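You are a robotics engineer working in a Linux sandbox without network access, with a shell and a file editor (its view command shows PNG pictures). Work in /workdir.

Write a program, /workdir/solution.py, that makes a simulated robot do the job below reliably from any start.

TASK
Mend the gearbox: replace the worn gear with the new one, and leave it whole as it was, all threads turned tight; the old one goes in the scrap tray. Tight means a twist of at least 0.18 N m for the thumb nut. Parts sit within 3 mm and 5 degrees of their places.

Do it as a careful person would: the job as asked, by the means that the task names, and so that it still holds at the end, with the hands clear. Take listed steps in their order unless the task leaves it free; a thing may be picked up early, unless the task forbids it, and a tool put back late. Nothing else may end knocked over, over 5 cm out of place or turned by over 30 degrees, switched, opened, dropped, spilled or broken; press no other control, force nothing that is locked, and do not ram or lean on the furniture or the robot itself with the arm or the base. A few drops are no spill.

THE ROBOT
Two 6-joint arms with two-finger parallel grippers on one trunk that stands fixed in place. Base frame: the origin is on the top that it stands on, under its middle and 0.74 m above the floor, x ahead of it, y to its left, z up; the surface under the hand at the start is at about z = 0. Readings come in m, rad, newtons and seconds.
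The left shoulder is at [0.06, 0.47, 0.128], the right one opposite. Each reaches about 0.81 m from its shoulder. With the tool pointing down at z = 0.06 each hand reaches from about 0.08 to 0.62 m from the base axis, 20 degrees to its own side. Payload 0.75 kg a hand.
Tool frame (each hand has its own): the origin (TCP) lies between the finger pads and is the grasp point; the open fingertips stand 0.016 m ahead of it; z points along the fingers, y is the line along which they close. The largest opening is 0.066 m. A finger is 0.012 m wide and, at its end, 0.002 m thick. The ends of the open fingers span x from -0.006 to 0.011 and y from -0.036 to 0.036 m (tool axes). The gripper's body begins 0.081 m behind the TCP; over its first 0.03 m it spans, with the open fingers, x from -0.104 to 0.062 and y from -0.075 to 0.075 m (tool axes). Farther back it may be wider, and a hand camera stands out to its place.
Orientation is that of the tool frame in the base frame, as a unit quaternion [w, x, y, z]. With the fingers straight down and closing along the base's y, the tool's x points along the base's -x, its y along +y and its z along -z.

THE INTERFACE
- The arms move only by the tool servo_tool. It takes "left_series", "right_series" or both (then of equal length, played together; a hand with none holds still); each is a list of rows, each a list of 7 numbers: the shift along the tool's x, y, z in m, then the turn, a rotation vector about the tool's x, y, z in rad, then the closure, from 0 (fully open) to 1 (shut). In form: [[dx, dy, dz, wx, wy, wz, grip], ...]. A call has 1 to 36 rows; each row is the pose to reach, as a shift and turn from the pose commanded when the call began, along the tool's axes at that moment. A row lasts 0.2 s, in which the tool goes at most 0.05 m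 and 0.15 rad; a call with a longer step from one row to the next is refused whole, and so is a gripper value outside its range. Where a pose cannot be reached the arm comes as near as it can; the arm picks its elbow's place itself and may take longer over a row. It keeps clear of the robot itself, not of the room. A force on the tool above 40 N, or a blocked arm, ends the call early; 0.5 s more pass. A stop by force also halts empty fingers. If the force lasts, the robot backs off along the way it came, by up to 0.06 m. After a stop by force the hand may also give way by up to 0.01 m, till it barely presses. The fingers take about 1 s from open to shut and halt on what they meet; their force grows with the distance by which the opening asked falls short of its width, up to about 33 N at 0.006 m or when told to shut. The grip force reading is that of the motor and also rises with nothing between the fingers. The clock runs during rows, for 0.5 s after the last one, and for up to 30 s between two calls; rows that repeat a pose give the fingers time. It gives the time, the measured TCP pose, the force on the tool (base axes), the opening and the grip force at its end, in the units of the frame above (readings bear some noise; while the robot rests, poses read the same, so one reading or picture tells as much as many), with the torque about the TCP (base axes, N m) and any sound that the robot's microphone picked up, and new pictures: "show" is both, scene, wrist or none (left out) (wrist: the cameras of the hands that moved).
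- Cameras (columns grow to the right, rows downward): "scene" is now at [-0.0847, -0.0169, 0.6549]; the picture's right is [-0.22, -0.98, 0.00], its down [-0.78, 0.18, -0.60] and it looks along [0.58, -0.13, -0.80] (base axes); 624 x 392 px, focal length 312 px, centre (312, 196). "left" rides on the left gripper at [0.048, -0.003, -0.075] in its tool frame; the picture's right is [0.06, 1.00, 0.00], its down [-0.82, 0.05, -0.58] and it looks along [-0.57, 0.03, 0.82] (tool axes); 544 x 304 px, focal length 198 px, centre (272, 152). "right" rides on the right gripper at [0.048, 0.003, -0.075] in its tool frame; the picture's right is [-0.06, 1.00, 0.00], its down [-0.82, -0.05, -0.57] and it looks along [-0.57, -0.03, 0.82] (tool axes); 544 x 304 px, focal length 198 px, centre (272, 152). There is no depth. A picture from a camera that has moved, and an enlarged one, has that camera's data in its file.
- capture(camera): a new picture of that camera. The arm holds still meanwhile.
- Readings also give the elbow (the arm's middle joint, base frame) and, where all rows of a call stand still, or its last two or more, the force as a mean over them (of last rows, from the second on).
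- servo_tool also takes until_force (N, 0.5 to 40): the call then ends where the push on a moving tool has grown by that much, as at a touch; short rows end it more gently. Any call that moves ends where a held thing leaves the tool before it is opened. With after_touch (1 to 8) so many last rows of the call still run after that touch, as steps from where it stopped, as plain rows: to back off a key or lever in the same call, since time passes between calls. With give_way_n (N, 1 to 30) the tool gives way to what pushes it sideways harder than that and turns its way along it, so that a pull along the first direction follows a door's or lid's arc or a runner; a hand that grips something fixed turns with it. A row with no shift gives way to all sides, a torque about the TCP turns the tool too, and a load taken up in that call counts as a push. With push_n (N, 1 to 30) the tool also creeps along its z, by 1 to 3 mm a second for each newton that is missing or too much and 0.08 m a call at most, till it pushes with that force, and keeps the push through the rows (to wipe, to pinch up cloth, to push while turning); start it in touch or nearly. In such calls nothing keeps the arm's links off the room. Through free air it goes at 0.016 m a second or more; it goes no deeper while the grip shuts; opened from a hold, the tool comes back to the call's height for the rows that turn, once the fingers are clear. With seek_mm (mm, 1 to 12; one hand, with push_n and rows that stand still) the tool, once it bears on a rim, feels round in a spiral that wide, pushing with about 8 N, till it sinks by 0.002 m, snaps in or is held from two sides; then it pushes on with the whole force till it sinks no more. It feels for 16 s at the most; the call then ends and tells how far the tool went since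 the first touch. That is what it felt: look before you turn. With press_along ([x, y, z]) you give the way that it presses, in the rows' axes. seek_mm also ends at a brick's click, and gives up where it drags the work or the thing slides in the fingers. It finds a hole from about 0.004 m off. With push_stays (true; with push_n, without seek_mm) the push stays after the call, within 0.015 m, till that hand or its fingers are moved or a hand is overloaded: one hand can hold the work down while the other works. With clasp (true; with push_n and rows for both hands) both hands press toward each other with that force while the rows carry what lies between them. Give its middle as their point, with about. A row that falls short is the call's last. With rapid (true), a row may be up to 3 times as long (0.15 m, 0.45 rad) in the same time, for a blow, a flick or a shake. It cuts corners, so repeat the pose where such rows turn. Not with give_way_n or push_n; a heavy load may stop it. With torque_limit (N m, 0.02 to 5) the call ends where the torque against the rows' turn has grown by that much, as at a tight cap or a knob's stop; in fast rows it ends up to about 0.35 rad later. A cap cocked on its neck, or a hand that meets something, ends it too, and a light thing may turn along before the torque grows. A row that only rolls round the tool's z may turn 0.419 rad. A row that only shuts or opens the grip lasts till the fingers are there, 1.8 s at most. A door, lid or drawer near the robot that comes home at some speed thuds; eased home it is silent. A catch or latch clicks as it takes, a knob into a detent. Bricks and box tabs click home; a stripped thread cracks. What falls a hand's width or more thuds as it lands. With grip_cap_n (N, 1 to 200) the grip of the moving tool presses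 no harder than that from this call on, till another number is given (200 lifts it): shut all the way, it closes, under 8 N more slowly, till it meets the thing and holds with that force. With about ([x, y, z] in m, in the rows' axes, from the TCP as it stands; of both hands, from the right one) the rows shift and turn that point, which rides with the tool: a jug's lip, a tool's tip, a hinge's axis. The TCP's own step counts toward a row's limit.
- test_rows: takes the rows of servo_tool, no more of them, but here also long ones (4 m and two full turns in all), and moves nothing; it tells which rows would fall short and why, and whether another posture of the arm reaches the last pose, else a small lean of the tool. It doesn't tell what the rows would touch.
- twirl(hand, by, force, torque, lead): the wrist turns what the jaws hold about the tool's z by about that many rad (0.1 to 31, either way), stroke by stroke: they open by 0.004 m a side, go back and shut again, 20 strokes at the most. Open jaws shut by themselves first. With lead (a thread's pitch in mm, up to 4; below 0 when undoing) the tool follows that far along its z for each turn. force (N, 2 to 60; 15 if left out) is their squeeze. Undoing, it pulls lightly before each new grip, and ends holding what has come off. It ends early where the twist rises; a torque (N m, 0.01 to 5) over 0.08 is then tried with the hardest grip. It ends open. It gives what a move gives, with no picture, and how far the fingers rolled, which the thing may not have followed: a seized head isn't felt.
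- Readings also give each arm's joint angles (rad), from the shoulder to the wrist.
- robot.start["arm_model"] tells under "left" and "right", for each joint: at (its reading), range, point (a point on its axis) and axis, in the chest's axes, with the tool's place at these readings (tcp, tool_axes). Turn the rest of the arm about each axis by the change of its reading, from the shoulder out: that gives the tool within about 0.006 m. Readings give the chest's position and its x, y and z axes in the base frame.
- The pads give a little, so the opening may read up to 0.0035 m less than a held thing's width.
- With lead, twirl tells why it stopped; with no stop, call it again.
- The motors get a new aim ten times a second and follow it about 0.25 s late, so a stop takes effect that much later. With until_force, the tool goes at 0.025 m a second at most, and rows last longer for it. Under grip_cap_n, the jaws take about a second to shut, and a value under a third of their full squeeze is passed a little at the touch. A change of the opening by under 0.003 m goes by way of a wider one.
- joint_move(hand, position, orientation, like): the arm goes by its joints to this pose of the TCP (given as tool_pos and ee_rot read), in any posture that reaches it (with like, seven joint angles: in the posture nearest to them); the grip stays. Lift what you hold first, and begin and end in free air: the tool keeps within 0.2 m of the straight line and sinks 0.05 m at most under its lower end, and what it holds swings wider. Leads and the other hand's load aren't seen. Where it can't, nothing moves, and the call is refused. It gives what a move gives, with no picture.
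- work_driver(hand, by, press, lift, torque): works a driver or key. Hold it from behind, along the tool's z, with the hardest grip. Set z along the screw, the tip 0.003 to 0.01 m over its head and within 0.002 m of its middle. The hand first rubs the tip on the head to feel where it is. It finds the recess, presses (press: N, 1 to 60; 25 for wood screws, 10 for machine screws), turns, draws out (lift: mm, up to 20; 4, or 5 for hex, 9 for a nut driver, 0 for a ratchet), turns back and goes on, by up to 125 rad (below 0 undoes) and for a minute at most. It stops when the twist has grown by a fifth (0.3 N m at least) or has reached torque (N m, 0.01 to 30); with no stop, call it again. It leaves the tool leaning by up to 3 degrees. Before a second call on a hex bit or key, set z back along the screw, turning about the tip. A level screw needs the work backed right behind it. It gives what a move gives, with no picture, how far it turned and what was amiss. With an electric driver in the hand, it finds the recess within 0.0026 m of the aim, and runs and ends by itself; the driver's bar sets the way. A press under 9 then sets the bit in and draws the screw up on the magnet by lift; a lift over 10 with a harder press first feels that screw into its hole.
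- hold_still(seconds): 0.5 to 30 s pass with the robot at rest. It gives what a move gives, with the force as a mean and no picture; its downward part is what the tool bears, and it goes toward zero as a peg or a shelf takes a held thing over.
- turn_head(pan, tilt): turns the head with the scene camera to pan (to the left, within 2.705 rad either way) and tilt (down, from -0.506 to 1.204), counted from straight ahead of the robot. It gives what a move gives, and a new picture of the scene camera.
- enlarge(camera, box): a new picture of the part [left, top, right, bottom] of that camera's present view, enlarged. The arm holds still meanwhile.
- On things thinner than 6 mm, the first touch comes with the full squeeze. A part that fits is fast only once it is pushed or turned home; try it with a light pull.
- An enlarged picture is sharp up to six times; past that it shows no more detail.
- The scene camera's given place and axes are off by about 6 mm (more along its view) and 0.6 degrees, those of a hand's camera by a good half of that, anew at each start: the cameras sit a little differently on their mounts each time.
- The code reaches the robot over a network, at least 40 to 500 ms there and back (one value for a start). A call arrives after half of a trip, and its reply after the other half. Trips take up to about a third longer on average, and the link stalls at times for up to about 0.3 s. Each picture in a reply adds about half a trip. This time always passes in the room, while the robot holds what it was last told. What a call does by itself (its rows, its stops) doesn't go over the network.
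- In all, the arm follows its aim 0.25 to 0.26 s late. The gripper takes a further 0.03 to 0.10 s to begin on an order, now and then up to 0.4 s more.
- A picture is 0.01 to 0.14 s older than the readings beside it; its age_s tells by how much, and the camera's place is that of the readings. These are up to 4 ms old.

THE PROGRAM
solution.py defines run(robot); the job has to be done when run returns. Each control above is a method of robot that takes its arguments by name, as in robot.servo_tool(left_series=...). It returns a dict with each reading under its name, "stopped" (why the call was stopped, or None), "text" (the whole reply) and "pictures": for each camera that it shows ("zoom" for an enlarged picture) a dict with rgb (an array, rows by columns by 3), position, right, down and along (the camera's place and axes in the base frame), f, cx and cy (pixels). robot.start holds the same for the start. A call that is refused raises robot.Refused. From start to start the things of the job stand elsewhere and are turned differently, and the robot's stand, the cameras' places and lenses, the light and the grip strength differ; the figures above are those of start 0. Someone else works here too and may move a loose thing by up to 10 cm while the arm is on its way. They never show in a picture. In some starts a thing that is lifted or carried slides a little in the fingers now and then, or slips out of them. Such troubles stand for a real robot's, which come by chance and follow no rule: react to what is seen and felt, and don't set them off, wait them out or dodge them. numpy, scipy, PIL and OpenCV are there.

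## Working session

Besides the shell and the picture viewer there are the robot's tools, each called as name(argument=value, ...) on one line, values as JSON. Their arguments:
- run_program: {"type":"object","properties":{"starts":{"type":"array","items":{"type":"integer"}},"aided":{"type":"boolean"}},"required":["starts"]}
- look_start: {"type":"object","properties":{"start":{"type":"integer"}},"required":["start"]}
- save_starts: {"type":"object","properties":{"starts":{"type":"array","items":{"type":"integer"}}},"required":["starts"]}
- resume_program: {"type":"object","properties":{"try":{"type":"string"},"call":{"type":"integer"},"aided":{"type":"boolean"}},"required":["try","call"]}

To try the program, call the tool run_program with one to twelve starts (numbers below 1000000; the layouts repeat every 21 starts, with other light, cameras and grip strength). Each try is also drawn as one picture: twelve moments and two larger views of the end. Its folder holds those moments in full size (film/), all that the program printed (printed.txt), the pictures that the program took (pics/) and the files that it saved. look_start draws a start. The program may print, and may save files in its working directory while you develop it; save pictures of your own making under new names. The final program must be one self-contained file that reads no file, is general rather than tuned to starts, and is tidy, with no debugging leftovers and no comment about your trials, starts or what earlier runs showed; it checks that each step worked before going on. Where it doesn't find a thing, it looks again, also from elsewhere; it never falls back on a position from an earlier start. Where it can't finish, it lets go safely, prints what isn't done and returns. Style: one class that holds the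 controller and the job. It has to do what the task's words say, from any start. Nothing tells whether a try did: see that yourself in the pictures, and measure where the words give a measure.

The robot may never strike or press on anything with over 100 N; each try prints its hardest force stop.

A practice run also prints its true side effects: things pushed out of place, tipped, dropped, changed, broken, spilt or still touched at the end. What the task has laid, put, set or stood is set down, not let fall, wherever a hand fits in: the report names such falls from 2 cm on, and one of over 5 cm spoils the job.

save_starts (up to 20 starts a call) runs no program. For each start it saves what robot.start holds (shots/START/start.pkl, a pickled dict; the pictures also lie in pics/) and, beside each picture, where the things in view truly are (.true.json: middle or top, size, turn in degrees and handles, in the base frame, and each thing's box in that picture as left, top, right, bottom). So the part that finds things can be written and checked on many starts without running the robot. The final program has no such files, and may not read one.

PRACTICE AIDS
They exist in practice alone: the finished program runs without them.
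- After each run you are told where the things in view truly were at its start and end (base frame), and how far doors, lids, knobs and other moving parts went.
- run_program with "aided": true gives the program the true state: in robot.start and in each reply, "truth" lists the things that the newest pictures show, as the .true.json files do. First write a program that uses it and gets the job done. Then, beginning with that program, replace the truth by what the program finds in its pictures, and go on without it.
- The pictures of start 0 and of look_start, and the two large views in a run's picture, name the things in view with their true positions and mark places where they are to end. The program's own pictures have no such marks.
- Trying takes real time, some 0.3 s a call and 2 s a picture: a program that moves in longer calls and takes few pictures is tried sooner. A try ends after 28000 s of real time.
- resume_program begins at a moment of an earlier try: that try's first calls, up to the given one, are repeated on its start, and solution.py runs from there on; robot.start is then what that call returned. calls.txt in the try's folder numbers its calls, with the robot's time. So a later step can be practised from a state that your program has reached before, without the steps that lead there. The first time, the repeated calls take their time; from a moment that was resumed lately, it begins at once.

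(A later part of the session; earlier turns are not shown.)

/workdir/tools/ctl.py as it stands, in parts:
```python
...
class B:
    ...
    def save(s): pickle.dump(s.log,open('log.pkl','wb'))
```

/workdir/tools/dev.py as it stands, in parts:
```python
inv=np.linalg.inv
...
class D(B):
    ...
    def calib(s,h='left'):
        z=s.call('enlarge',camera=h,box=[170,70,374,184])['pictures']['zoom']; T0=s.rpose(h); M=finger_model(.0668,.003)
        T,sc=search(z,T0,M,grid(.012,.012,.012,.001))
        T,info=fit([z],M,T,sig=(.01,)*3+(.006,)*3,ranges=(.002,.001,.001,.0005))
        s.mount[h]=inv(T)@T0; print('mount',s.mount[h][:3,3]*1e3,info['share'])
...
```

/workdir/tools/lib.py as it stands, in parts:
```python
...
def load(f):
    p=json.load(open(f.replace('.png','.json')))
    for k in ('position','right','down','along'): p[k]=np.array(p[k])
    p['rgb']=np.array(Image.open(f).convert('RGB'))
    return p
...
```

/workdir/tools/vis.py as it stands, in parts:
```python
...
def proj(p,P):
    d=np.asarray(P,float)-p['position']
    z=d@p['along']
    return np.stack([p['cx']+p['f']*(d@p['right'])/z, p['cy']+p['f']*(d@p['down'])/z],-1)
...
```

View /tmp/m.png

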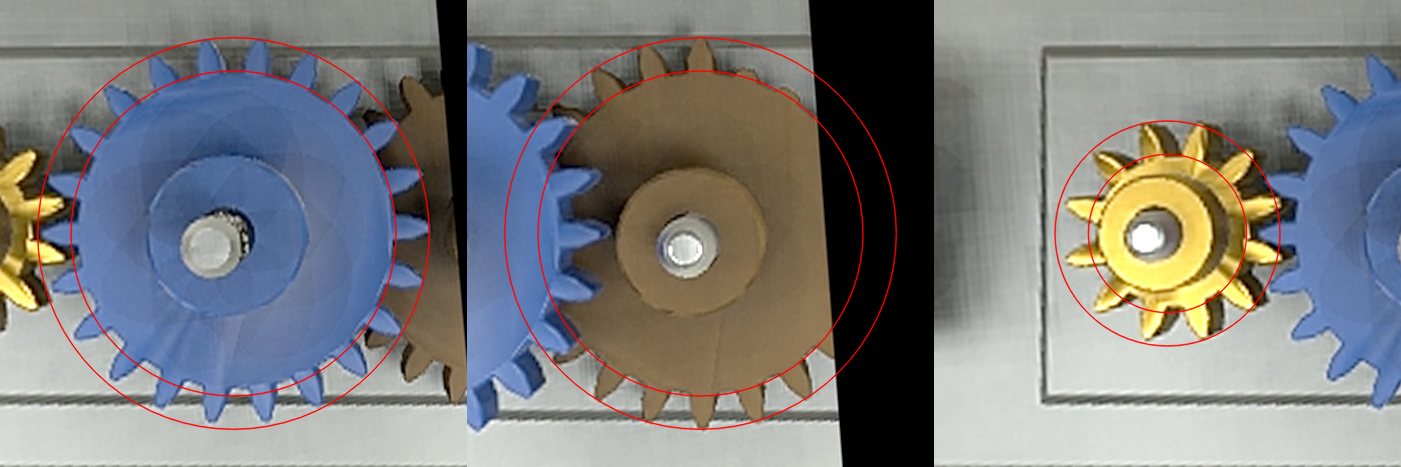

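```bash
mkdir -p /workdir/src && cd /workdir/src && cat > a_head.py <<'E'
"""Replaces the worn gear of a gearbox and closes the gearbox again."""
import cv2
import numpy as np
from numpy.linalg import inv, norm
from scipy.spatial import ConvexHull
from scipy.spatial.transform import Rotation

UP = np.array([0.0, 0.0, 1.0])
FLIP = np.diag([1.0, -1.0, -1.0, 1.0])
DARK, ANY, LINE = 1, 0, 2  # Kinds of edge: darker inside, any step, thin dark line.


def frame(place=(0, 0, 0), turn=(0, 0, 0)):
    pose = np.eye(4)
    pose[:3, :3], pose[:3, 3] = Rotation.from_rotvec(turn).as_matrix(), place
    return pose


def spin(angle):
    return frame(turn=angle * UP)


def shifted(pose, shift):
    return frame(shift) @ pose


def apply(pose, points):
    return np.asarray(points, float) @ pose[:3, :3].T + pose[:3, 3]


def offset(goal, pose):
    """The shift and the rotation vector, in base axes, that take pose to goal."""
    turn = Rotation.from_matrix(goal[:3, :3] @ pose[:3, :3].T).as_rotvec()
    return np.r_[goal[:3, 3] - pose[:3, 3], turn]


def moved(pose, step):
    result = frame(pose[:3, 3] + step[:3], step[3:])
    result[:3, :3] = result[:3, :3] @ pose[:3, :3]
    return result


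def yaw(pose):
    return np.arctan2(pose[1, 0], pose[0, 0])


def tilt(pose):
    return np.arccos(np.clip(pose[2, 2], -1, 1))


def wrap(angle, period=2 * np.pi):
    return (angle + period / 2) % period - period / 2


def chain(corners, step, kind):
    """Edge samples (point, tangent, kind) along a line of corners."""
    rows = []
    for a, b in zip(np.array(corners[:-1], float), np.array(corners[1:], float)):
        count = max(1, round(norm(b - a) / step))
        rows += [[*(a + (b - a) * (i + 0.5) / count), *((b - a) / norm(b - a)), kind] for i in range(count)]
    return np.array(rows)


def loop(corners, z, step, kind=ANY):
    return chain([(x, y, z) for x, y in [*corners, corners[0]]], step, kind)


def oblong(x0, x1, y):
    return [(x0, -y), (x1, -y), (x1, y), (x0, y)]


def star(count, profile, x=0.0):
    """An outline that repeats a profile of (radius, sideways offset) count times round (x, 0)."""
    return [(x + r * np.cos(a) - s * np.sin(a), r * np.sin(a) + s * np.cos(a))
            for a in np.arange(count) * 2 * np.pi / count for r, s in profile]


def ring(radius, z, x=0.0, count=24, kind=ANY):
    return loop(star(count, [(radius / np.cos(np.pi / count), 0)], x), z, 1.0, kind)


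def prism(corners, z0, z1):
    return np.array([(x, y, z) for x, y in corners for z in (z0, z1)])


def drum(radius, z0, z1, x=0.0):
    return prism(star(12, [(radius, 0)], x), z0, z1)


def faces(points):
    return np.unique(ConvexHull(points).equations.round(6), axis=0)


def project(view, points):
    local = (np.asarray(points, float) - view["pose"][:3, 3]) @ view["pose"][:3, :3]
    return view["centre"] + view["f"] * local[..., :2] / np.maximum(local[..., 2:], 1e-3)


def sample(image, pixels):
    """Values of an image at rows of pixel positions; zero outside it."""
    return cv2.remap(image, (pixels - 0.5).astype(np.float32), None, cv2.INTER_LINEAR)


TEETH = star(22, [(0.01935, -0.00145), (0.0212, -0.0012), (0.0233, -0.0004),
                  (0.0233, 0.0004), (0.0212, 0.0012), (0.01935, 0.00145)])
LOBES = star(12, [(0.0128, -0.0012), (0.0128, 0.0012), (0.0119, 0.0032)])
GEAR = dict(
    edges=[loop(TEETH, 0.010, 0.002), ring(0.0073, 0.026, count=36), ring(0.0034, 0.026), ring(0.0075, 0.010)],
    solids=[drum(0.0235, 0, 0.010), drum(0.0077, 0.010, 0.026)],
    seat=(0.034, 0, 0.018), post=0.050, pitch=np.pi / 11, width=0.015, hold=(0.002, 0, 0.029), radius=0.024)

# Each part in its own frame: the origin is the middle of its underside. The seat is its place in the
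# housing, post the height of the shaft that it slides onto, hold the point at which the tool grips it.
PARTS = {
    "thumb nut": dict(
        edges=[loop(LOBES, 0.016, 0.0015), ring(0.0033, 0.016), loop(LOBES, 0.0, 0.003)],
        solids=[drum(0.0125, 0, 0.016)],
        seat=(0, 0, 0.058), post=0.072, pitch=np.pi / 6, width=0.026, hold=(0, 0, 0.019), radius=0.013),
    "cover": dict(
        edges=[loop(oblong(-0.064, 0.064, 0.029), 0.046, 0.002, DARK), ring(0.004, 0.046)],
        solids=[prism(oblong(-0.064, 0.064, 0.029), 0, 0.046)],
        seat=(0, 0, 0.012), post=0.072, pitch=np.pi, width=0.058, hold=(0, 0, 0.045), radius=0.071),
    "double gear": dict(
        edges=[loop(TEETH, 0.023, 0.002), ring(0.0083, 0.035, count=36), ring(0.0034, 0.035), ring(0.0085, 0.023)],
        solids=[drum(0.0135, 0, 0.013), drum(0.0235, 0.013, 0.023), drum(0.0087, 0.023, 0.035)],
        seat=(0, 0, 0.018), post=0.072, pitch=np.pi / 11, width=0.017, hold=(0.002, 0, 0.0415), radius=0.024),
    "worn gear": GEAR,
    "new gear": GEAR,
}

# The housing's origin lies on the table under the stud; its x points away from the motor.
HOUSING = dict(
    edges=[loop(oblong(-0.0599, 0.0599, 0.0247), 0.0138, 0.002, LINE),
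           loop(oblong(-0.155, 0.072, 0.036), 0.0102, 0.004, DARK),
           ring(0.0064, 0.046, -0.034), ring(0.0018, 0.050, -0.034, 16),
           ring(0.0018, 0.050, 0.034, 16), ring(0.0019, 0.072, 0, 16)],
    solids=[prism(oblong(-0.155, 0.072, 0.036), 0, 0.0102), prism(oblong(-0.152, -0.078, 0.026), 0.012, 0.071),
            drum(0.0135, 0.031, 0.041, -0.034), drum(0.0065, 0.016, 0.046, -0.034),
            drum(0.003, 0.016, 0.072), drum(0.003, 0.016, 0.050, 0.034)])
TRAY = dict(
    edges=[loop(oblong(-0.055, 0.055, 0.045), 0.028, 0.003)],
    solids=[prism(oblong(-0.055, 0.055, 0.045), 0, 0.028)])
CUP = dict(edges=[ring(0.044, 0.112, count=48)], solids=[drum(0.047, 0, 0.112)])
BLOCK = dict(solids=[drum(0.04, 0, 0.012), drum(0.006, 0, 0.05)])
BOARD = [(-0.21, -0.0965, 0.0), (0.21, -0.0965, 0.0), (0.21, 0.06, 0.265), (-0.21, 0.06, 0.265)]
LEAFLET = dict(
    edges=[chain(BOARD + BOARD[:1], 0.008, ANY)],
    solids=[np.vstack([BOARD, np.array(BOARD[2:]) - (0, 0.004, 0), [(-0.21, 0.0965, 0), (0.21, 0.0965, 0)]])])
SHAPES = {**PARTS, "housing": HOUSING, "tray": TRAY, "cup": CUP, "block": BLOCK, "leaflet": LEAFLET}


class GearboxMender:
    """Controls both arms and the cameras, and does the job with them."""

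    HANDS = ("left", "right")
    JOINTS = [0, 1, 3, 4, 5, 6]
    PLAY = np.array([3.5, 12.0, 5.5, 1.0, 0.5, 3.5]) * 1e-3  # How far friction keeps each joint behind its aim.
    OPENING = 0.066

    def __init__(self, robot):
        self.robot = robot
        self.random = np.random.default_rng(0)
        self.arms = {hand: self.describe_arm(hand) for hand in self.HANDS}
        self.lenses = {name: self.as_view(picture) for name, picture in robot.start["pictures"].items()}
        self.q, self.reading = {}, {}
        self.note(robot.start)
        for hand, arm in self.arms.items():
            arm["mount"] = inv(self.forward(hand, self.q[hand])[0]) @ self.lenses[hand]["pose"]
        self.place = {}  # Where each thing that is not in a hand was last seen.
        self.held = {}  # For each hand that holds a part: its name and its pose in the tool frame.
        self.fitted = ["worn gear", "double gear", "cover", "thumb nut"]  # The parts that are in the housing.
        self.mesh = {}  # How each part was turned in the housing.

E
cat > b_arm.py <<'E'
    # ---------------------------------------------------------------- arm model

    def describe_arm(self, hand):
        start = self.robot.start
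        model = start["arm_model"][hand]
        at, limits, points, axes = (np.array(model[key])[self.JOINTS] for key in ("at", "range", "point", "axis"))
        tool = frame(np.add(model["tcp"], start["chest position"]),
                     Rotation.from_matrix(np.transpose(model["tool_axes"])).as_rotvec())
        return dict(at=at, limits=limits.T, points=points + start["chest position"], tool=tool,
                    axes=axes / norm(axes, axis=1)[:, None], closure=0.0, lag=np.zeros(6),
                    error=np.zeros(9), doubt=np.diag([0.04] * 6 + [0.004] * 3) ** 2)

    def forward(self, hand, q):
        """The tool's pose, its Jacobian and the joints' places for these joint angles."""
        arm = self.arms[hand]
        turns = Rotation.from_rotvec(arm["axes"] * (q - arm["at"])[:, None]).as_matrix()
        link, points, axes = np.eye(4), [], []
        for point, axis, turn in zip(arm["points"], arm["axes"], turns):
            points.append(link[:3, :3] @ point + link[:3, 3])
            axes.append(link[:3, :3] @ axis)
            link[:3, :3] = link[:3, :3] @ turn
            link[:3, 3] = points[-1] - link[:3, :3] @ point
        pose, points, axes = link @ arm["tool"], np.array(points), np.array(axes)
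        return pose, np.vstack([np.cross(axes, pose[:3, 3] - points).T, axes.T]), points

    def inverse(self, hand, goal, q):
        low, high = self.arms[hand]["limits"] + [[0, 0, 0.25, 0, 0, -9], [0, 0, 0, 0, 0, 9]]
        for _ in range(30):
            pose, jacobian, _ = self.forward(hand, q)
            miss = offset(goal, pose)
            if np.abs(miss).max() < 1e-5:
                break
            step = np.linalg.solve(jacobian.T @ jacobian + 1e-5 * np.eye(6), jacobian.T @ miss)
            q = np.clip(q + step * min(1, 0.4 / np.abs(step).max()), low, high)
        return q

    def tool(self, hand, q=None):
        """Where the tool truly is at these joint readings, as far as the cameras have told."""
        error = self.arms[hand]["error"]
        return shifted(self.forward(hand, (self.q[hand] if q is None else q) + error[:6])[0], error[6:])

    def joints_for(self, hand, goal, near=None):
        """The joint readings that put the tool at goal, or as near as it comes."""
        arm = self.arms[hand]
        seed = arm["at"] if near is None else near
        q = self.inverse(hand, shifted(goal, -arm["error"][6:]), seed + arm["error"][:6]) - arm["error"][:6]
        if near is None:
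            q[5] = wrap(q[5])
        return np.clip(q, *arm["limits"])

    def reaches(self, hand, goal):
        return np.abs(offset(goal, self.tool(hand, self.joints_for(hand, goal)))).max() < 0.001

    def learn_error(self, hand, rows, miss, noise, point):
        """Kalman update of the joints' offsets from some rows of the offset of a point fixed to the tool."""
        arm = self.arms[hand]
        pose, jacobian, _ = self.forward(hand, self.q[hand] + arm["error"][:6])
        jacobian[:3] += np.cross(jacobian[3:].T, point - pose[:3, 3]).T
        effect = np.hstack([jacobian, np.eye(6, 3)])[rows]
        gain = arm["doubt"] @ effect.T @ inv(effect @ arm["doubt"] @ effect.T + np.diag(noise) ** 2)
        arm["error"] += gain @ miss
        arm["doubt"] -= gain @ effect @ arm["doubt"]

    def shoulder(self, hand):
        return self.arms[hand]["points"][1]

    def outward(self, hand, point):
        way = (point - self.shoulder(hand)) * (1, 1, 0)
        return way / norm(way)

    def facing(self, hand, point):
        """The level frame at a point whose x points at the shoulder, as the unrolled tool's x does."""
        way = self.outward(hand, point)
        return frame(point, np.arctan2(-way[1], -way[0]) * UP)

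    def leaned(self, hand, pose, angle):
        """The pose with the fingers leaned away from the shoulder."""
        return moved(pose, np.r_[0, 0, 0, angle * np.cross(self.outward(hand, pose[:3, 3]), UP)])

    def clearance(self, hand, q, skip=(), load=True):
        """How far the arm, and what it holds, stays from the table and the known things on it."""
        pose, (_, shoulder, elbow, _, wrist, _) = self.tool(hand, q), self.forward(hand, q)[2]
        bend = moved(frame(), np.r_[0, 0, 0, -0.197 * np.cross(UP, self.outward(hand, wrist))])
        corner = shoulder + 0.98 * apply(bend, elbow - shoulder)
        links = [(shoulder, corner, 0.022), (corner, elbow, 0.035), (elbow, wrist, 0.03),
                 (wrist, apply(pose, (0, 0, -0.11)), 0.035)]
        side = (self.gap(hand) if hand in self.held else self.OPENING) / 2
        body = [(-0.094, 0, -0.095), (-0.094, 0, -0.125), (-0.055, 0, -0.095), (0.052, 0, -0.085)]
        body += [(x, y, -0.095) for x in (-0.02, 0.02) for y in (-0.065, -0.03, 0.03, 0.065)]
        body += [(0.003, s * (side + y), z) for s in (-1, 1) for y, z in ((0.012, -0.05), (0.002, -0.02))]
        body += [(0.003, s * (side - 0.006), 0.004) for s in (-1, 1)]
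        balls = [np.c_[np.linspace(a, b, 10), np.full(10, radius)] for a, b, radius in links]
        balls.append(np.c_[apply(pose, body), np.full(len(body), 0.012)])
        if load and hand in self.held:
            name, grasp = self.held[hand]
            corners = np.vstack(PARTS[name]["solids"])
            corners = apply(pose @ grasp, np.vstack([corners * (x, 1, 1) for x in (0, 0.5, 1)]))
            balls.append(np.c_[corners, np.zeros(len(corners))])
        balls = np.vstack(balls)
        room = balls[:, 2].copy()
        for name, place in self.place.items():
            if name not in skip:
                local = apply(inv(place), balls[:, :3])
                for planes in self.hulls[name]:
                    room = np.minimum(room, (local @ planes[:, :3].T + planes[:, 3]).max(1))
        return (room - balls[:, 3]).min()

    # ---------------------------------------------------------------- motion

    def note(self, reply):
        self.reading = reply
        for hand in self.HANDS:
            w, x, y, z = reply[hand + "_ee_rot"]
            pose = frame(reply[hand + "_tool_pos"], Rotation.from_quat([x, y, z, w]).as_rotvec())
            self.q[hand] = self.inverse(hand, pose, np.array(reply[hand + "_joint angles"])[self.JOINTS])

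    def gap(self, hand):
        return self.reading[hand + "_finger_gap"]

    def play(self, hand, path, touch=False, **options):
        """Runs through joint readings, aiming ahead of each joint by as much as its friction holds it back.

        With touch, the tool may be stopped short by something, and is known to press on it afterwards."""
        arm = self.arms[hand]
        for first in range(0, len(path), 36):
            start, lag = self.q[hand], arm["lag"]
            origin, last, rows = inv(self.forward(hand, start + lag)[0]), start, []
            for q in path[first:first + 36]:
                going = np.abs(q - last) > 0.15 * self.PLAY + 2e-4
                lag = np.where(going, np.sign(q - last) * self.PLAY, np.clip(lag, -self.PLAY, self.PLAY))
                last = np.where(going, q, last)
                step = offset(origin @ self.forward(hand, last + lag)[0], np.eye(4))
                rows.append([*step.tolist(), arm["closure"]])
            rows = self.paced(rows)
            self.note(self.robot.servo_tool(**{hand + "_series": rows}, **options))
            arm["lag"] = last + lag - self.q[hand]
            if self.reading["stopped"]:
                arm["lag"] = np.zeros(6)
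                return False
            if not touch:
                went = np.abs(self.q[hand] - start) > 0.003
                arm["lag"] = np.where(went, lag, np.clip(arm["lag"], -self.PLAY, self.PLAY))
        return True

    @staticmethod
    def paced(rows):
        """Splits the first row, which takes up the joints' lag, where it is too long."""
        first = np.array(rows[0])
        count = int(max(norm(first[:3]) / 0.045, norm(first[3:6]) / 0.145 if norm(first[3:5]) > 0.01 else 0)) + 1
        return [[*(first[:6] * i / count).tolist(), rows[0][6]] for i in range(1, count)] + rows

    def line(self, hand, q, goal, step):
        """Joint readings along a straight line from q to goal, easing in and out."""
        start = self.tool(hand, q)
        way = offset(goal, start)
        count = int(1.5 * max(norm(way[:3]) / step, norm(way[3:]) / 0.11)) + 1
        path = [q]
        for share in np.linspace(0, 1, count + 1)[1:]:
            path.append(self.joints_for(hand, moved(start, way * share ** 2 * (3 - 2 * share)), path[-1]))
        return path[1:]

    def swing(self, hand, start, end):
        """Joint readings along an even change of all joints, easing in and out."""
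        poses = [self.tool(hand, q) for q in np.linspace(start, end, 13)]
        steps = np.array([offset(b, a) for a, b in zip(poses, poses[1:])])
        count = int(18 * max(norm(steps[:, :3], axis=1).max() / 0.035, norm(steps[:, 3:], axis=1).max() / 0.125)) + 1
        return [start + (end - start) * share ** 2 * (3 - 2 * share) for share in np.linspace(0, 1, count + 1)[1:]]

    def slide(self, hand, goal, step=0.02, **options):
        return self.play(hand, self.line(hand, self.q[hand], goal, step), **options)

    def rise(self, hand, height, step=0.02, **options):
        return self.slide(hand, shifted(self.tool(hand), height * UP), step, **options)

    def travel(self, hand, goal):
        """Goes up, across and down to goal, no higher than the things on the way demand."""
        start, end, routes = self.tool(hand), self.joints_for(hand, goal), []
        for height in np.arange(min(start[2, 3], goal[2, 3]), 0.36, 0.015):
            a, b = (self.joints_for(hand, shifted(pose, max(0, height - pose[2, 3]) * UP), q)
                    for pose, q in ((start, self.q[hand]), (goal, end)))
            routes.append((min(self.clearance(hand, q) for q in np.linspace(a, b, 14)), a, b))
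            if routes[-1][0] > 0.012:
                break
        best = max(route[0] for route in routes)
        _, a, b = next(route for route in routes if route[0] >= best - 0.002)
        path = self.swing(hand, self.q[hand], a) + self.swing(hand, a, b) + self.swing(hand, b, end)
        for first in range(0, len(path), 33):
            if not self.play(hand, path[first:first + 33]):
                raise RuntimeError(f"the {hand} arm was stopped on its way")

    def trim(self, hand, point, shift, turn=0.0, **options):
        """Shifts a point that rides with the tool sideways by the wrist alone, whose joints have little friction."""
        pose, jacobian, _ = self.forward(hand, self.q[hand] + self.arms[hand]["error"][:6])
        jacobian[:3] += np.cross(jacobian[3:].T, point - pose[:3, 3]).T
        step = np.linalg.solve(jacobian[[0, 1, 5], 3:], [*shift[:2], turn])
        return self.play(hand, [self.q[hand] + np.r_[0, 0, 0, step]] * 2, **options)

    def settle(self, hand, goal, point=(0, 0, 0), height=0.002):
        """Brings the tool to goal, most exactly at a point given in the tool frame."""
        for attempt in range(4):
            pose = self.tool(hand)
            miss, turn = apply(goal, point) - apply(pose, point), offset(goal, pose)[3:]
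            if attempt < 2 and (abs(miss[2]) > height or norm(miss[:2]) > 0.003 or norm(turn[:2]) > 0.025):
                self.slide(hand, goal, 0.012)
            elif norm(miss[:2]) > 0.0004 or abs(turn[2]) > 0.015:
                self.trim(hand, apply(pose, point), miss, turn[2])
            else:
                break

    def jaws(self, hand, opening, force=None):
        """Opens the fingers to a width, or with a force shuts them on what lies between them."""
        self.arms[hand]["closure"] = float(np.clip(1 - opening / self.OPENING, 0, 1))
        if np.any(np.abs(self.arms[hand]["lag"]) > 1.2 * self.PLAY):
            closure, self.arms[hand]["closure"] = self.arms[hand]["closure"], self.arms[hand]["shut"]
            self.play(hand, [self.q[hand]])
            self.arms[hand]["closure"] = closure
        self.arms[hand]["shut"] = self.arms[hand]["closure"]
        self.play(hand, [self.q[hand]], **({"grip_cap_n": force} if force else {}))

E
cat > c_eye.py <<'E'
    # ---------------------------------------------------------------- pictures

    @staticmethod
    def as_view(picture):
        axes = np.transpose([picture[key] for key in ("right", "down", "along")])
        rgb = picture["rgb"].astype(np.float32)
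        return dict(rgb=rgb, f=picture["f"], centre=np.array([picture["cx"], picture["cy"]], float),
                    pose=frame(picture["position"], Rotation.from_matrix(axes).as_rotvec()),
                    tone=np.log(rgb.mean(2) + 12), fingers=[])

    def finger_shapes(self, hand):
        side = self.gap(hand) / 2 + 0.0004
        corners = np.array([(-0.0025, side, 0.016), (0.0075, side, 0.016), (0.0075, side + 0.002, 0.016),
                            (-0.0025, side + 0.002, 0.016), (-0.011, side, -0.045), (0.024, side + 0.016, -0.045),
                            (0.010, side, -0.045), (0.024, side + 0.03, -0.045), (-0.011, side + 0.03, -0.045)])
        return [apply(self.tool(hand), corners * (1, s, 1)) for s in (-1, 1)]

    def look(self, camera, points=None):
        """A new picture, enlarged to what surrounds the points if any are given."""
        lens = self.lenses[camera]
        if camera in self.HANDS:
            lens["pose"] = self.tool(camera) @ self.arms[camera]["mount"]
        size = np.array(lens["tone"].shape[::-1])
        box = np.array([[0, 0], size])
        if points is not None:
            pixels = np.clip(project(lens, points), 0, size)
            half = size / 2 * np.clip((np.ptp(pixels, axis=0) / size).max(), 1 / 6, 1)
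            middle = np.clip((pixels.min(0) + pixels.max(0)) / 2, half, size - half)
            box = np.array([middle - half, middle + half]).round()
        if np.ptp(box[:, 0]) > 0.9 * size[0]:
            view = self.as_view(self.robot.capture(camera=camera)["pictures"][camera])
        else:
            view = self.as_view(self.robot.enlarge(camera=camera, box=box.astype(int).ravel().tolist())["pictures"]["zoom"])
        if camera in self.HANDS:
            view.update(pose=lens["pose"], fingers=self.finger_shapes(camera))
        return view

    def surround(self, name, pose, margin):
        corners = apply(pose, np.vstack(SHAPES[name]["solids"]))
        return np.vstack([corners + margin * way for way in np.vstack([np.eye(3)[:2], -np.eye(3)[:2]])])

    @staticmethod
    def unhidden(view, bodies, margin=0.0015):
        """A mask of the pixels that none of these bodies covers."""
        mask = np.ones(view["tone"].shape, np.uint8)
        mask[:2], mask[-2:], mask[:, :2], mask[:, -2:] = 0, 0, 0, 0
        for points in bodies:
            outline = cv2.convexHull(np.clip(project(view, points), -9000, 9000).astype(np.int32))
            rim = margin * view["f"] / norm(points - view["pose"][:3, 3], axis=1).max()
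            cv2.fillConvexPoly(mask, outline, 0)
            cv2.polylines(mask, [outline], True, 0, int(2 * rim) + 1)
        return mask.astype(np.float32)

    @staticmethod
    def visible(edges, hulls, eye):
        """The edge samples that the thing's own solids leave in view. Only outlines keep their dark side."""
        points, seen = edges[:, :3], np.ones(len(edges), bool)
        for planes in hulls:
            height, slope = points @ planes[:, :3].T + planes[:, 3] + 0.0004, (eye - points) @ planes[:, :3].T
            crossing = -height / np.where(np.abs(slope) < 1e-9, 1e-9, slope)
            enter, leave = np.where(slope < 0, crossing, 0).max(1), np.where(slope >= 0, crossing, 1).min(1)
            seen &= np.maximum(enter, 0) >= leave
        edges = edges.copy()
        near_side = (np.cross(edges[:, 3:6], UP) * (eye - points)).sum(1) > 0
        edges[near_side & (edges[:, 6] == DARK), 6] = ANY
        return edges[seen]

    @staticmethod
    def imaged(view, edges, pose):
        """The edge samples' pixels, their outward normals, and how far a step of the pose moves them that way."""
        points = apply(pose, edges[:, :3])
        pixels = project(view, points)
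        along = project(view, points + 1e-5 * edges[:, 3:6] @ pose[:3, :3].T) - pixels
        normals = along[:, ::-1] * (-1, 1) / (norm(along, axis=1)[:, None] + 1e-12)
        push = np.stack([((project(view, points + 1e-6 * way) - pixels) * normals).sum(1) / 1e-6
                         for way in np.eye(3)], 1)
        return pixels, normals, np.hstack([push, np.cross(points - pose[:3, 3], push)])

    def search(self, view, mask, edges, pose, spread):
        """Tries many poses within spread of pose, from blurred to sharp, and gives the best matching one."""
        scale = view["f"] / norm(pose[:3, 3] - view["pose"][:3, 3])
        edges = edges[self.random.permutation(len(edges))[:160]]
        _, normals, slopes = self.imaged(view, edges, pose)
        effect = slopes.T @ slopes / len(edges)
        blur = max(1.2, 0.001 * scale)
        cells = np.sqrt(np.linalg.det(np.eye(6) + effect * np.outer(spread, spread) * (1.2 / blur) ** 2))
        steps = self.random.uniform(-1, 1, (int(np.clip(8 * cells, 600, 30000)), 6)) * spread
        steps[0] = 0
        arms = edges[:, :3] @ pose[:3, :3].T
        for blur in np.maximum(0.8, blur * np.array([1, 1, 0.7, 0.5, 0.35])):
            smooth = cv2.GaussianBlur(view["tone"], (0, 0), blur)
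            field = np.dstack(np.gradient(smooth)[::-1]) * 2.5 * blur
            field *= (mask / (norm(field, axis=2) + 0.08))[..., None]
            score = []
            for batch in np.array_split(steps, len(steps) // 3000 + 1):
                turns = Rotation.from_rotvec(batch[:, 3:]).as_matrix().transpose(0, 2, 1)
                found = sample(field, project(view, arms @ turns + (pose[:3, 3] + batch[:, :3])[:, None]))
                across, strength = (found * normals).sum(2), np.hypot(found[..., 0], found[..., 1]) + 1e-6
                score.append(np.where(edges[:, 6] == DARK, across, 2 * across ** 2 / strength - strength).mean(1))
            best = steps[np.argsort(-np.concatenate(score))[:30]]
            jitter = np.linalg.cholesky(inv(effect * (2 / blur) ** 2 + np.diag((4 / spread) ** 2)))
            steps = np.repeat(best, 50, 0) + self.random.normal(size=(1500, 6)) @ jitter.T
            steps[::50] = best
        return moved(pose, best[0])

    @staticmethod
    def edge_offsets(view, edges, pixels, normals, reach, width):
        """For each sample, how far along its normal the nearest clear edge lies; NaN where there is none."""
        smooth = cv2.GaussianBlur(view["tone"], (0, 0), 0.7)
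        across = np.arange(-reach - width, reach + width + 1)[None, :, None] * normals[:, None]
        tones = sum(sample(smooth, (pixels + side * normals[:, ::-1] * (1, -1))[:, None] + across)
                    for side in (-1.2, 0, 1.2)) / 3
        step = np.gradient(tones, axis=1)[:, width:-width]
        tones = cv2.GaussianBlur(tones, (0, 1), width * 0.35, sigmaY=1e-3)
        inner, middle, outer = tones[:, :-2 * width], tones[:, width:-width], tones[:, 2 * width:]
        groove = ((inner + outer) / 2 - middle - 0.25 * np.abs(inner - outer)) / 2
        clear = np.where(edges[:, 6:] == LINE, groove, np.where(edges[:, 6:] == DARK, step, np.abs(step)))
        a, b, c = clear[:, :-2], clear[:, 1:-1], clear[:, 2:]
        places = np.arange(1 - reach, reach)
        peaks = np.where((b >= c) & (b > a), b, 0)
        pick = np.arange(len(edges)), np.argmax(np.minimum(peaks, 0.1) * np.exp(-(places / reach) ** 2) + 0.05 * peaks, 1)
        fine = np.clip(0.5 * (a - c)[pick] / np.minimum((a - 2 * b + c)[pick], -1e-9), -0.5, 0.5)
        return np.where(peaks[pick] > 0.012, places[pick[1]] + fine, np.nan)

    def match(self, view, edges, hulls, guess, spread, hidden=()):
        """Fits a thing's edges to a picture. Gives its pose and the share of the edges that were found there.

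        Spread tells how far the guess may be off: sideways, in height, in tilt and in yaw."""
        spread = np.array(spread)[[0, 0, 1, 2, 2, 3]]
        mask = self.unhidden(view, [*view["fingers"], *hidden])

        def shown(pose):
            some = self.visible(edges, hulls, apply(inv(pose), view["pose"][:3, 3]))
            return some[sample(mask, project(view, apply(pose, some[:, :3]))[None])[0] > 0.99] if len(some) else some

        some = shown(guess)
        if len(some) < 15:
            return guess, 0.0
        pose = self.search(view, mask, some, guess, spread)
        scale = view["f"] / norm(pose[:3, 3] - view["pose"][:3, 3])
        for span in (0.0009, 0.0007, 0.0005, 0.0005, 0.0005):
            some, reach = shown(pose), max(3, round(span * scale))
            if len(some) < 15:
                return guess, 0.0
            pixels, normals, slopes = self.imaged(view, some, pose)
            misses = self.edge_offsets(view, some, pixels, normals, reach, int(np.clip(0.0014 * scale, 2, 12)))
            found, soft, step = np.isfinite(misses), max(0.5, 0.2 * reach), np.zeros(6)
            slopes, misses, drift = slopes[found], misses[found], offset(pose, guess)
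            for _ in range(4):
                weighed = slopes.T * 0.3 / (soft * (1 + ((misses - slopes @ step) / soft) ** 2)) ** 2
                step = np.linalg.solve(weighed @ slopes + np.diag((2 / spread) ** 2),
                                       weighed @ misses - drift * (2 / spread) ** 2)
            pose = moved(pose, step)
        return pose, np.sum(np.abs(misses - slopes @ step) < max(0.8, 0.0002 * scale)) / len(some)

    def match_shape(self, view, name, guess, spread, hidden=()):
        return self.match(view, np.vstack(SHAPES[name]["edges"]), self.hulls[name], guess, spread, hidden)

    def calibrate(self, hand):
        """Finds where the hand's camera truly sits from where it sees the open fingertips."""
        side = self.OPENING / 2 + 0.0004
        tip = np.array([(0.0152, side + 0.0083, -0.012), (0.0075, side + 0.0016, 0.016), (0.0075, side, 0.016),
                        (-0.0025, side, 0.016), (-0.0054, side, -0.005)])
        edges = np.vstack([chain(tip[i:i + 2], 0.0012, DARK) for i in (0, 2, 3)]
                          + [chain(tip[i:i + 2][::-1] * (1, -1, 1), 0.0012, DARK) for i in (0, 2, 3)])
        pose = self.tool(hand)
        view = self.look(hand, apply(pose, [(x, y, 0.005) for x in (-0.03, 0.03) for y in (-0.052, 0.052)]))
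        view["fingers"] = []
        seen, share = self.match(view, edges, None, pose, (0.01, 0.01, 0.008, 0.008))
        if share > 0.5:
            self.arms[hand]["mount"] = inv(seen) @ pose @ self.arms[hand]["mount"]
        return share > 0.5

E
python3 - <<'E'
import re
p='/workdir/src/c_eye.py'; s=open(p).read()
s=s.replace("""            some = self.visible(edges, hulls, apply(inv(pose), view["pose"][:3, 3]))
""","""            some = self.visible(edges, hulls, apply(inv(pose), view["pose"][:3, 3])) if hulls else edges
""")
open(p,'w').write(s)
p='/workdir/src/a_head.py'; s=open(p).read()
s=s.replace("""        self.place = {}  #""","""        self.hulls = {name: [faces(points) for points in shape["solids"]] for name, shape in SHAPES.items()}
        self.place = {}  #""")
open(p,'w').write(s)
p='/workdir/src/b_arm.py'; s=open(p).read()
a=s.index("        self.arms[hand][\"closure\"] = float(np.clip(1 - opening"); 
s=s[:a]+'''        arm = self.arms[hand]
        if np.any(np.abs(arm["lag"]) > 1.2 * self.PLAY):
            self.play(hand, [self.q[hand]])
        arm["closure"] = float(np.clip(1 - opening / self.OPENING, 0, 1))
        row = [0, 0, 0, 0, 0, 0, arm["closure"]]
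        self.note(self.robot.servo_tool(**{hand + "_series": [row]}, **({"grip_cap_n": force} if force else {})))

'''
open(p,'w').write(s)
E
cat > /workdir/tools/off.py <<'E'
"""offline helpers: loads the sources, fake robot"""
import sys,pickle,json,glob,time
from PIL import Image
exec(''.join(open(f).read() for f in sorted(glob.glob('/workdir/src/[a-y]_*.py'))))
np.set_printoptions(precision=4,suppress=True,linewidth=200)
class Fake:
    def __init__(s,start): s.start=start
def loadpic(f):
    p=json.load(open(f.replace('.png','.json'))); p['rgb']=np.array(Image.open(f).convert('RGB')); return p
def overlay(view,edges,pose,hulls=None,sc=1.5,gain=1.3,hidden=()):
    im=np.clip(255*(np.asarray(view['rgb'],float)/255.*gain)**0.7,0,255).astype(np.uint8)
    m=GearboxMender.unhidden(view,[*view['fingers'],*hidden]); im[...,2]=np.where(m>0,im[...,2],np.minimum(im[...,2].astype(int)+40,255))
    im=cv2.resize(im,None,fx=sc,fy=sc,interpolation=cv2.INTER_CUBIC)
    if hulls: edges=GearboxMender.visible(edges,hulls,apply(inv(pose),view['pose'][:3,3]))
    for u in project(view,apply(pose,edges[:,:3])):
        if abs(u).max()<5000: cv2.circle(im,tuple(np.round((u*sc-.5)*16).astype(int)),16,(255,0,0),-1,cv2.LINE_AA,4)
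    return im
def sheet(ims,cols,out='/tmp/m.png'):
    h=max(i.shape[0] for i in ims); w=max(i.shape[1] for i in ims); rows=(len(ims)+cols-1)//cols
    M=np.zeros((rows*h,cols*w,3),np.uint8)
    for k,i in enumerate(ims): M[k//cols*h:k//cols*h+i.shape[0],k%cols*w:k%cols*w+i.shape[1]]=i
    Image.fromarray(M).save(out)
E
cat > /tmp/t1.py <<'E'
exec(open('/workdir/tools/off.py').read())
ims=[]
for S,c in ((0,(.389,.049)),(101,(.389,.049)),(202,(.354,.014))):
    L=pickle.load(open(f'runs/008_start{S}/log.pkl','rb')); rb=Fake(pickle.load(open(f'runs/008_start{S}/start.pkl','rb'))); m=GearboxMender(rb)
    m.note(L[0][2]); rb.enlarge=lambda **k:L[2][2]; m0=m.arms['left']['mount'].copy(); t=time.time(); print(m.calibrate('left'),(m.arms['left']['mount']@inv(m0))[:3,3]*1e3,time.time()-t)
    G=frame([*c,0],[0,0,np.radians(135)]); first=True
    cov=np.vstack(PARTS['cover']['edges'][:1]).copy(); cov[:,2]+=.012
    edges=np.vstack(HOUSING['edges']+[cov,ring(.0033,.074)]); hulls=m.hulls['housing']+[faces(PARTS['cover']['solids'][0]+(0,0,.012))]
    for i,(n,k,r) in enumerate(L):
        if 'left_tool_pos' in r: m.note(r)
        if n=='capture':
            if first: first=False; continue
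            rb.enlarge=lambda **k:L[i+1][2]; v=m.look('left',apply(G,[(0,0,.05),(.01,0,.05)])); t=time.time()
            O=frame((0,0,.058)); e=edges.copy(); e[:,2]-=.058; hs=[h+np.c_[0*h[:,:3],h[:,2]*.058] for h in hulls]
            T,sh=m.match(v,e,hs,G@O,(.015,.01,.14,.06)); d=inv(G@O)@T
            print(np.round(d[:3,3]*1e3,1),np.round(np.degrees(offset(d,np.eye(4))[3:]),2),round(sh,2),round(time.time()-t,2))
            if S==202: ims.append(overlay(v,e,T,hs,1))
sheet([ims[i] for i in (0,2,11,13)],2)
E
cd /workdir && python3 /tmp/t1.py
```

```text
True [ 6.2176 -4.0642 -5.6482] 0.21198463439941406
[ 2.4 -2.5 -0.6] [ 0.33 -0.62  1.37] 0.92 1.03
[ 1.5 -2.7 -0.8] [-0.45  0.52  1.23] 0.7 0.95
[ 2.3 -2.1 -0.6] [ 0.39 -0.56  1.43] 0.88 1.17
[ 1.9 -2.5 -0.4] [ 0.04 -0.41  1.42] 0.9 1.02
[ 2.5 -1.8 -0.4] [ 0.01 -0.55  1.34] 0.91 0.99
[ 2.4 -2.7 -0.6] [ 0.6  -0.72  1.4 ] 0.84 1.0
[ 2.5 -2.3 -0.6] [ 0.49 -0.65  1.5 ] 0.89 1.05
[ 2.8 -2.5 -0.7] [ 0.07 -0.66  1.46] 0.75 1.04
[ 2.9 -2.3 -0.5] [ 0.15 -0.55  1.44] 0.89 1.08
[ 2.1 -2.4 -0.5] [-0.5  -0.7   1.41] 0.89 1.01
[ 2.2 -2.  -0.4] [ 0.26 -0.4   1.43] 0.91 1.07
[ 2.  -1.8 -0. ] [ 0.29 -0.56  1.46] 0.84 1.32
[ 2.8 -2.1  1.1] [ 2.08 -0.57  1.36] 0.77 1.31
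[ 3.6 -4.7 -4.4] [-0.79 -1.1   1.52] 0.79 1.33
[ 3.4 -4.2 -3.1] [-0.55 -2.5   1.82] 0.79 1.12
[ 2.4 -2.1 -0.4] [ 0.12 -0.54  1.38] 0.91 1.18
True [ 2.6239 -1.9103 -3.2058] 0.18965744972229004
[1.9 5.5 0.5] [ 2.5   0.04 -1.56] 0.84 1.11
[1.  6.7 0. ] [ 1.49  0.73 -1.74] 0.71 1.0
[2.1 5.5 0.4] [ 3.06 -0.32 -1.56] 0.78 1.21
[1.9 4.7 1.1] [ 2.57  0.47 -1.5 ] 0.79 1.29
[0.7 5.8 0.6] [ 2.02  0.48 -1.72] 0.83 1.22
[1.  5.9 1.9] [ 2.97  1.96 -1.15] 0.7 1.02
[1.9 5.8 0.2] [ 2.07  0.3  -1.72] 0.79 1.15
[ 0.7  6.4 -0.1] [ 1.59  0.52 -1.64] 0.75 1.23
[1.8 5.9 0.9] [ 2.86  0.25 -1.54] 0.86 1.01
[1.8 6.  1.1] [ 2.7   0.35 -1.58] 0.85 1.02
[1.8 5.4 1.1] [ 2.5   0.2  -1.46] 0.86 1.18
[1.8 4.3 3.6] [1.77 3.6  0.25] 0.55 1.03
[ 1.6  5.8 -3.6] [-8.15 -0.88 -1.37] 0.7 1.05
[ 1.9  4.2 -0.8] [ 4.49  0.38 -1.74] 0.71 1.04
[ 1.5  3.  -2.9] [ 2.54 -0.99 -1.33] 0.78 0.97
[2.  5.3 1.8] [ 2.67  1.81 -1.22] 0.67 0.97
True [ 4.304   1.226  -4.0602] 0.16121268272399902
[6.9 4.6 4. ] [ 5.73 -1.21  1.03] 0.79 1.01
[7.5 5.7 3.1] [ 7.27 -1.45  1.23] 0.76 0.95
[7.9 5.4 4.3] [ 5.81 -1.2   1.14] 0.78 0.95
[6.2 3.8 5.4] [ 6.47 -1.28  1.5 ] 0.82 0.97
[7.9 5.3 6.6] [8.09 0.85 0.34] 0.6 0.95
[8.1 5.2 4.3] [ 6.9  -1.46  1.26] 0.69 0.98
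[7.  4.8 3.8] [ 6.68 -1.69  1.24] 0.67 0.95
[7.3 5.3 3. ] [ 7.33 -1.3   1.07] 0.74 0.95
[8.2 5.7 6.2] [8.67 0.37 0.55] 0.56 0.94
[7.6 6.4 5. ] [ 3.64 -1.92  0.88] 0.74 0.95
[7.7 5.7 4.6] [ 6.23 -1.56  1.12] 0.8 0.99
[7.8 4.6 8.3] [7.32 0.72 1.37] 0.68 0.97
[7.9 5.2 5.9] [8.06 2.01 1.69] 0.5 0.95
[8.3 5.9 6.9] [ 7.95 -0.51  0.52] 0.69 0.95
[7.8 3.4 3.2] [ 8.2  -1.56  1.01] 0.77 0.91
[7.9 4.9 4.5] [ 6.93 -1.41  1.14] 0.71 0.92
```

View /tmp/m.png

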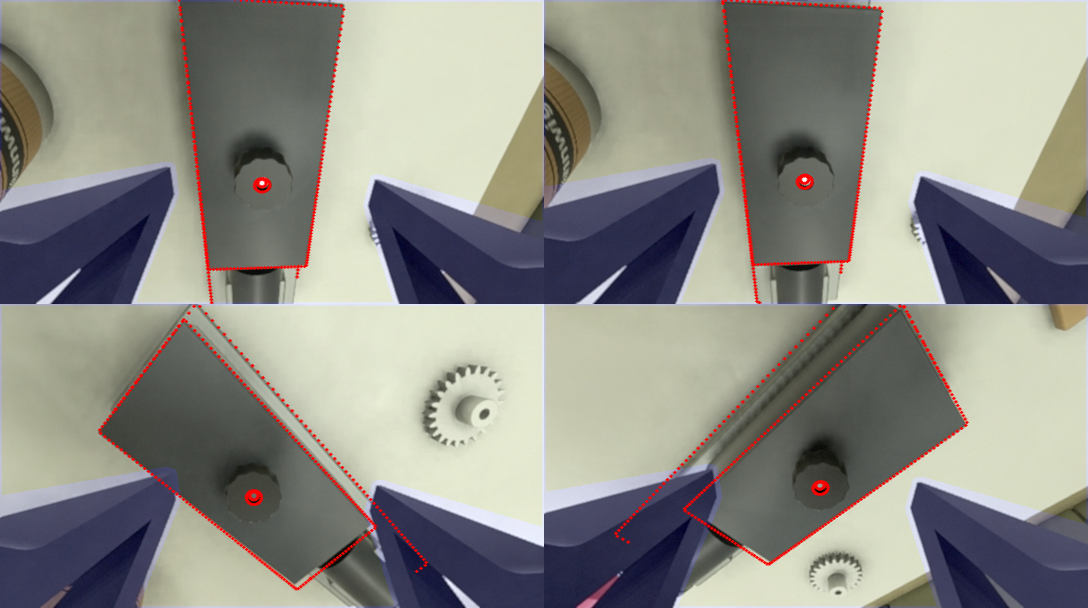

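```bash
cd /workdir && python3 - <<'E'
p='/workdir/src/c_eye.py'; s=open(p).read()
a=s.index("        blur = max(1.2, 0.001 * scale)"); b=s.index("            smooth = cv2.GaussianBlur(view[\"tone\"], (0, 0), blur)")
s=s[:a]+'''        coarse = max(1.2, 0.05 * scale * norm(edges[:, :3].std(0)))
        cells = np.sqrt(np.linalg.det(np.eye(6) + effect * np.outer(spread, spread) * (1.2 / coarse) ** 2))
        steps = self.random.uniform(-1, 1, (int(np.clip(10 * cells, 600, 30000)), 6)) * spread
        steps[0] = 0
        arms = edges[:, :3] @ pose[:3, :3].T
        for blur in np.geomspace(coarse, np.clip(0.0003 * scale, 0.8, coarse), 6)[[0, 0, 1, 2, 3, 4, 5]]:
'''+s[b:]
s=s.replace('''            steps = np.repeat(best, 50, 0) + self.random.normal(size=(1500, 6)) @ jitter.T
            steps[::50] = best''','''            steps = np.repeat(best, 30, 0) + self.random.normal(size=(900, 6)) @ jitter.T
            steps[::30] = best''')
open(p,'w').write(s)
E
python3 /tmp/t1.py | awk 'NR<=17 || NR>=35'
```

```text
True [ 6.2174 -4.0643 -5.6478] 0.17300701141357422
[ 2.4 -2.5 -0.6] [ 0.33 -0.61  1.37] 0.92 0.24
[ 2.5 -2.6 -0.2] [ 0.4  -0.84  1.45] 0.72 0.23
[ 2.2 -2.1 -0.1] [0.34 0.91 1.56] 0.77 0.24
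[ 1.9 -2.5 -0.4] [ 0.04 -0.41  1.42] 0.9 0.23
[ 2.5 -1.8 -0.4] [ 0.01 -0.55  1.34] 0.91 0.24
[ 2.1 -2.7 -0.3] [0.55 0.81 1.56] 0.77 0.23
[ 1.7 -2.3 -1.1] [0.55 0.29 1.63] 0.81 0.31
[ 2.8 -2.5 -0.7] [ 0.1  -0.66  1.45] 0.74 0.23
[ 2.9 -2.3 -0.5] [ 0.16 -0.56  1.44] 0.89 0.23
[ 2.1 -2.4 -0.5] [-0.5  -0.7   1.41] 0.89 0.23
[ 2.2 -2.  -0.4] [ 0.26 -0.4   1.43] 0.91 0.23
[ 1.8 -3.6  2.4] [ 2.29 -0.38  1.6 ] 0.79 0.25
[ 2.4 -2.3  0.4] [1.55 1.96 0.12] 0.55 0.25
[ 2.8 -3.   1. ] [ 4.04 -1.17  1.68] 0.78 0.26
[ 3.4 -4.2 -3.1] [-0.56 -2.51  1.82] 0.79 0.25
[ 2.4 -2.1 -0.4] [ 0.12 -0.55  1.38] 0.91 0.23
True [ 4.3039  1.226  -4.0598] 0.15727949142456055
[7.2 4.6 4. ] [ 5.78 -1.24  1.04] 0.79 0.22
[7.5 5.7 3.1] [ 7.26 -1.47  1.24] 0.76 0.23
[7.9 5.4 4.3] [ 5.81 -1.2   1.14] 0.78 0.23
[0.4 4.  5.5] [ 2.89 -1.68  1.4 ] 0.63 0.25
[7.5 4.9 4.4] [ 7.27 -1.36  1.05] 0.78 0.24
[8.1 5.2 4.3] [ 6.98 -1.47  1.27] 0.7 0.22
[7.  4.8 3.8] [ 6.74 -1.69  1.23] 0.68 0.22
[7.3 5.3 3. ] [ 7.33 -1.3   1.07] 0.74 0.23
[8.1 5.7 4.5] [ 6.46 -1.3   0.94] 0.68 0.24
[7.3 6.1 5. ] [ 6.33 -1.47  0.98] 0.79 0.24
[7.7 5.7 4.6] [ 6.23 -1.55  1.12] 0.8 0.23
[7.8 4.6 8.3] [7.33 0.72 1.38] 0.69 0.25
[8.  4.5 1.2] [ 2.66 -1.68  1.1 ] 0.59 0.24
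[ 8.6  2.9 -0.3] [ 5.66 -1.15  0.82] 0.71 0.24
[7.8 3.3 3.1] [ 8.15 -1.5   0.97] 0.78 0.24
[7.9 4.9 4.5] [ 6.94 -1.41  1.13] 0.71 0.24
```

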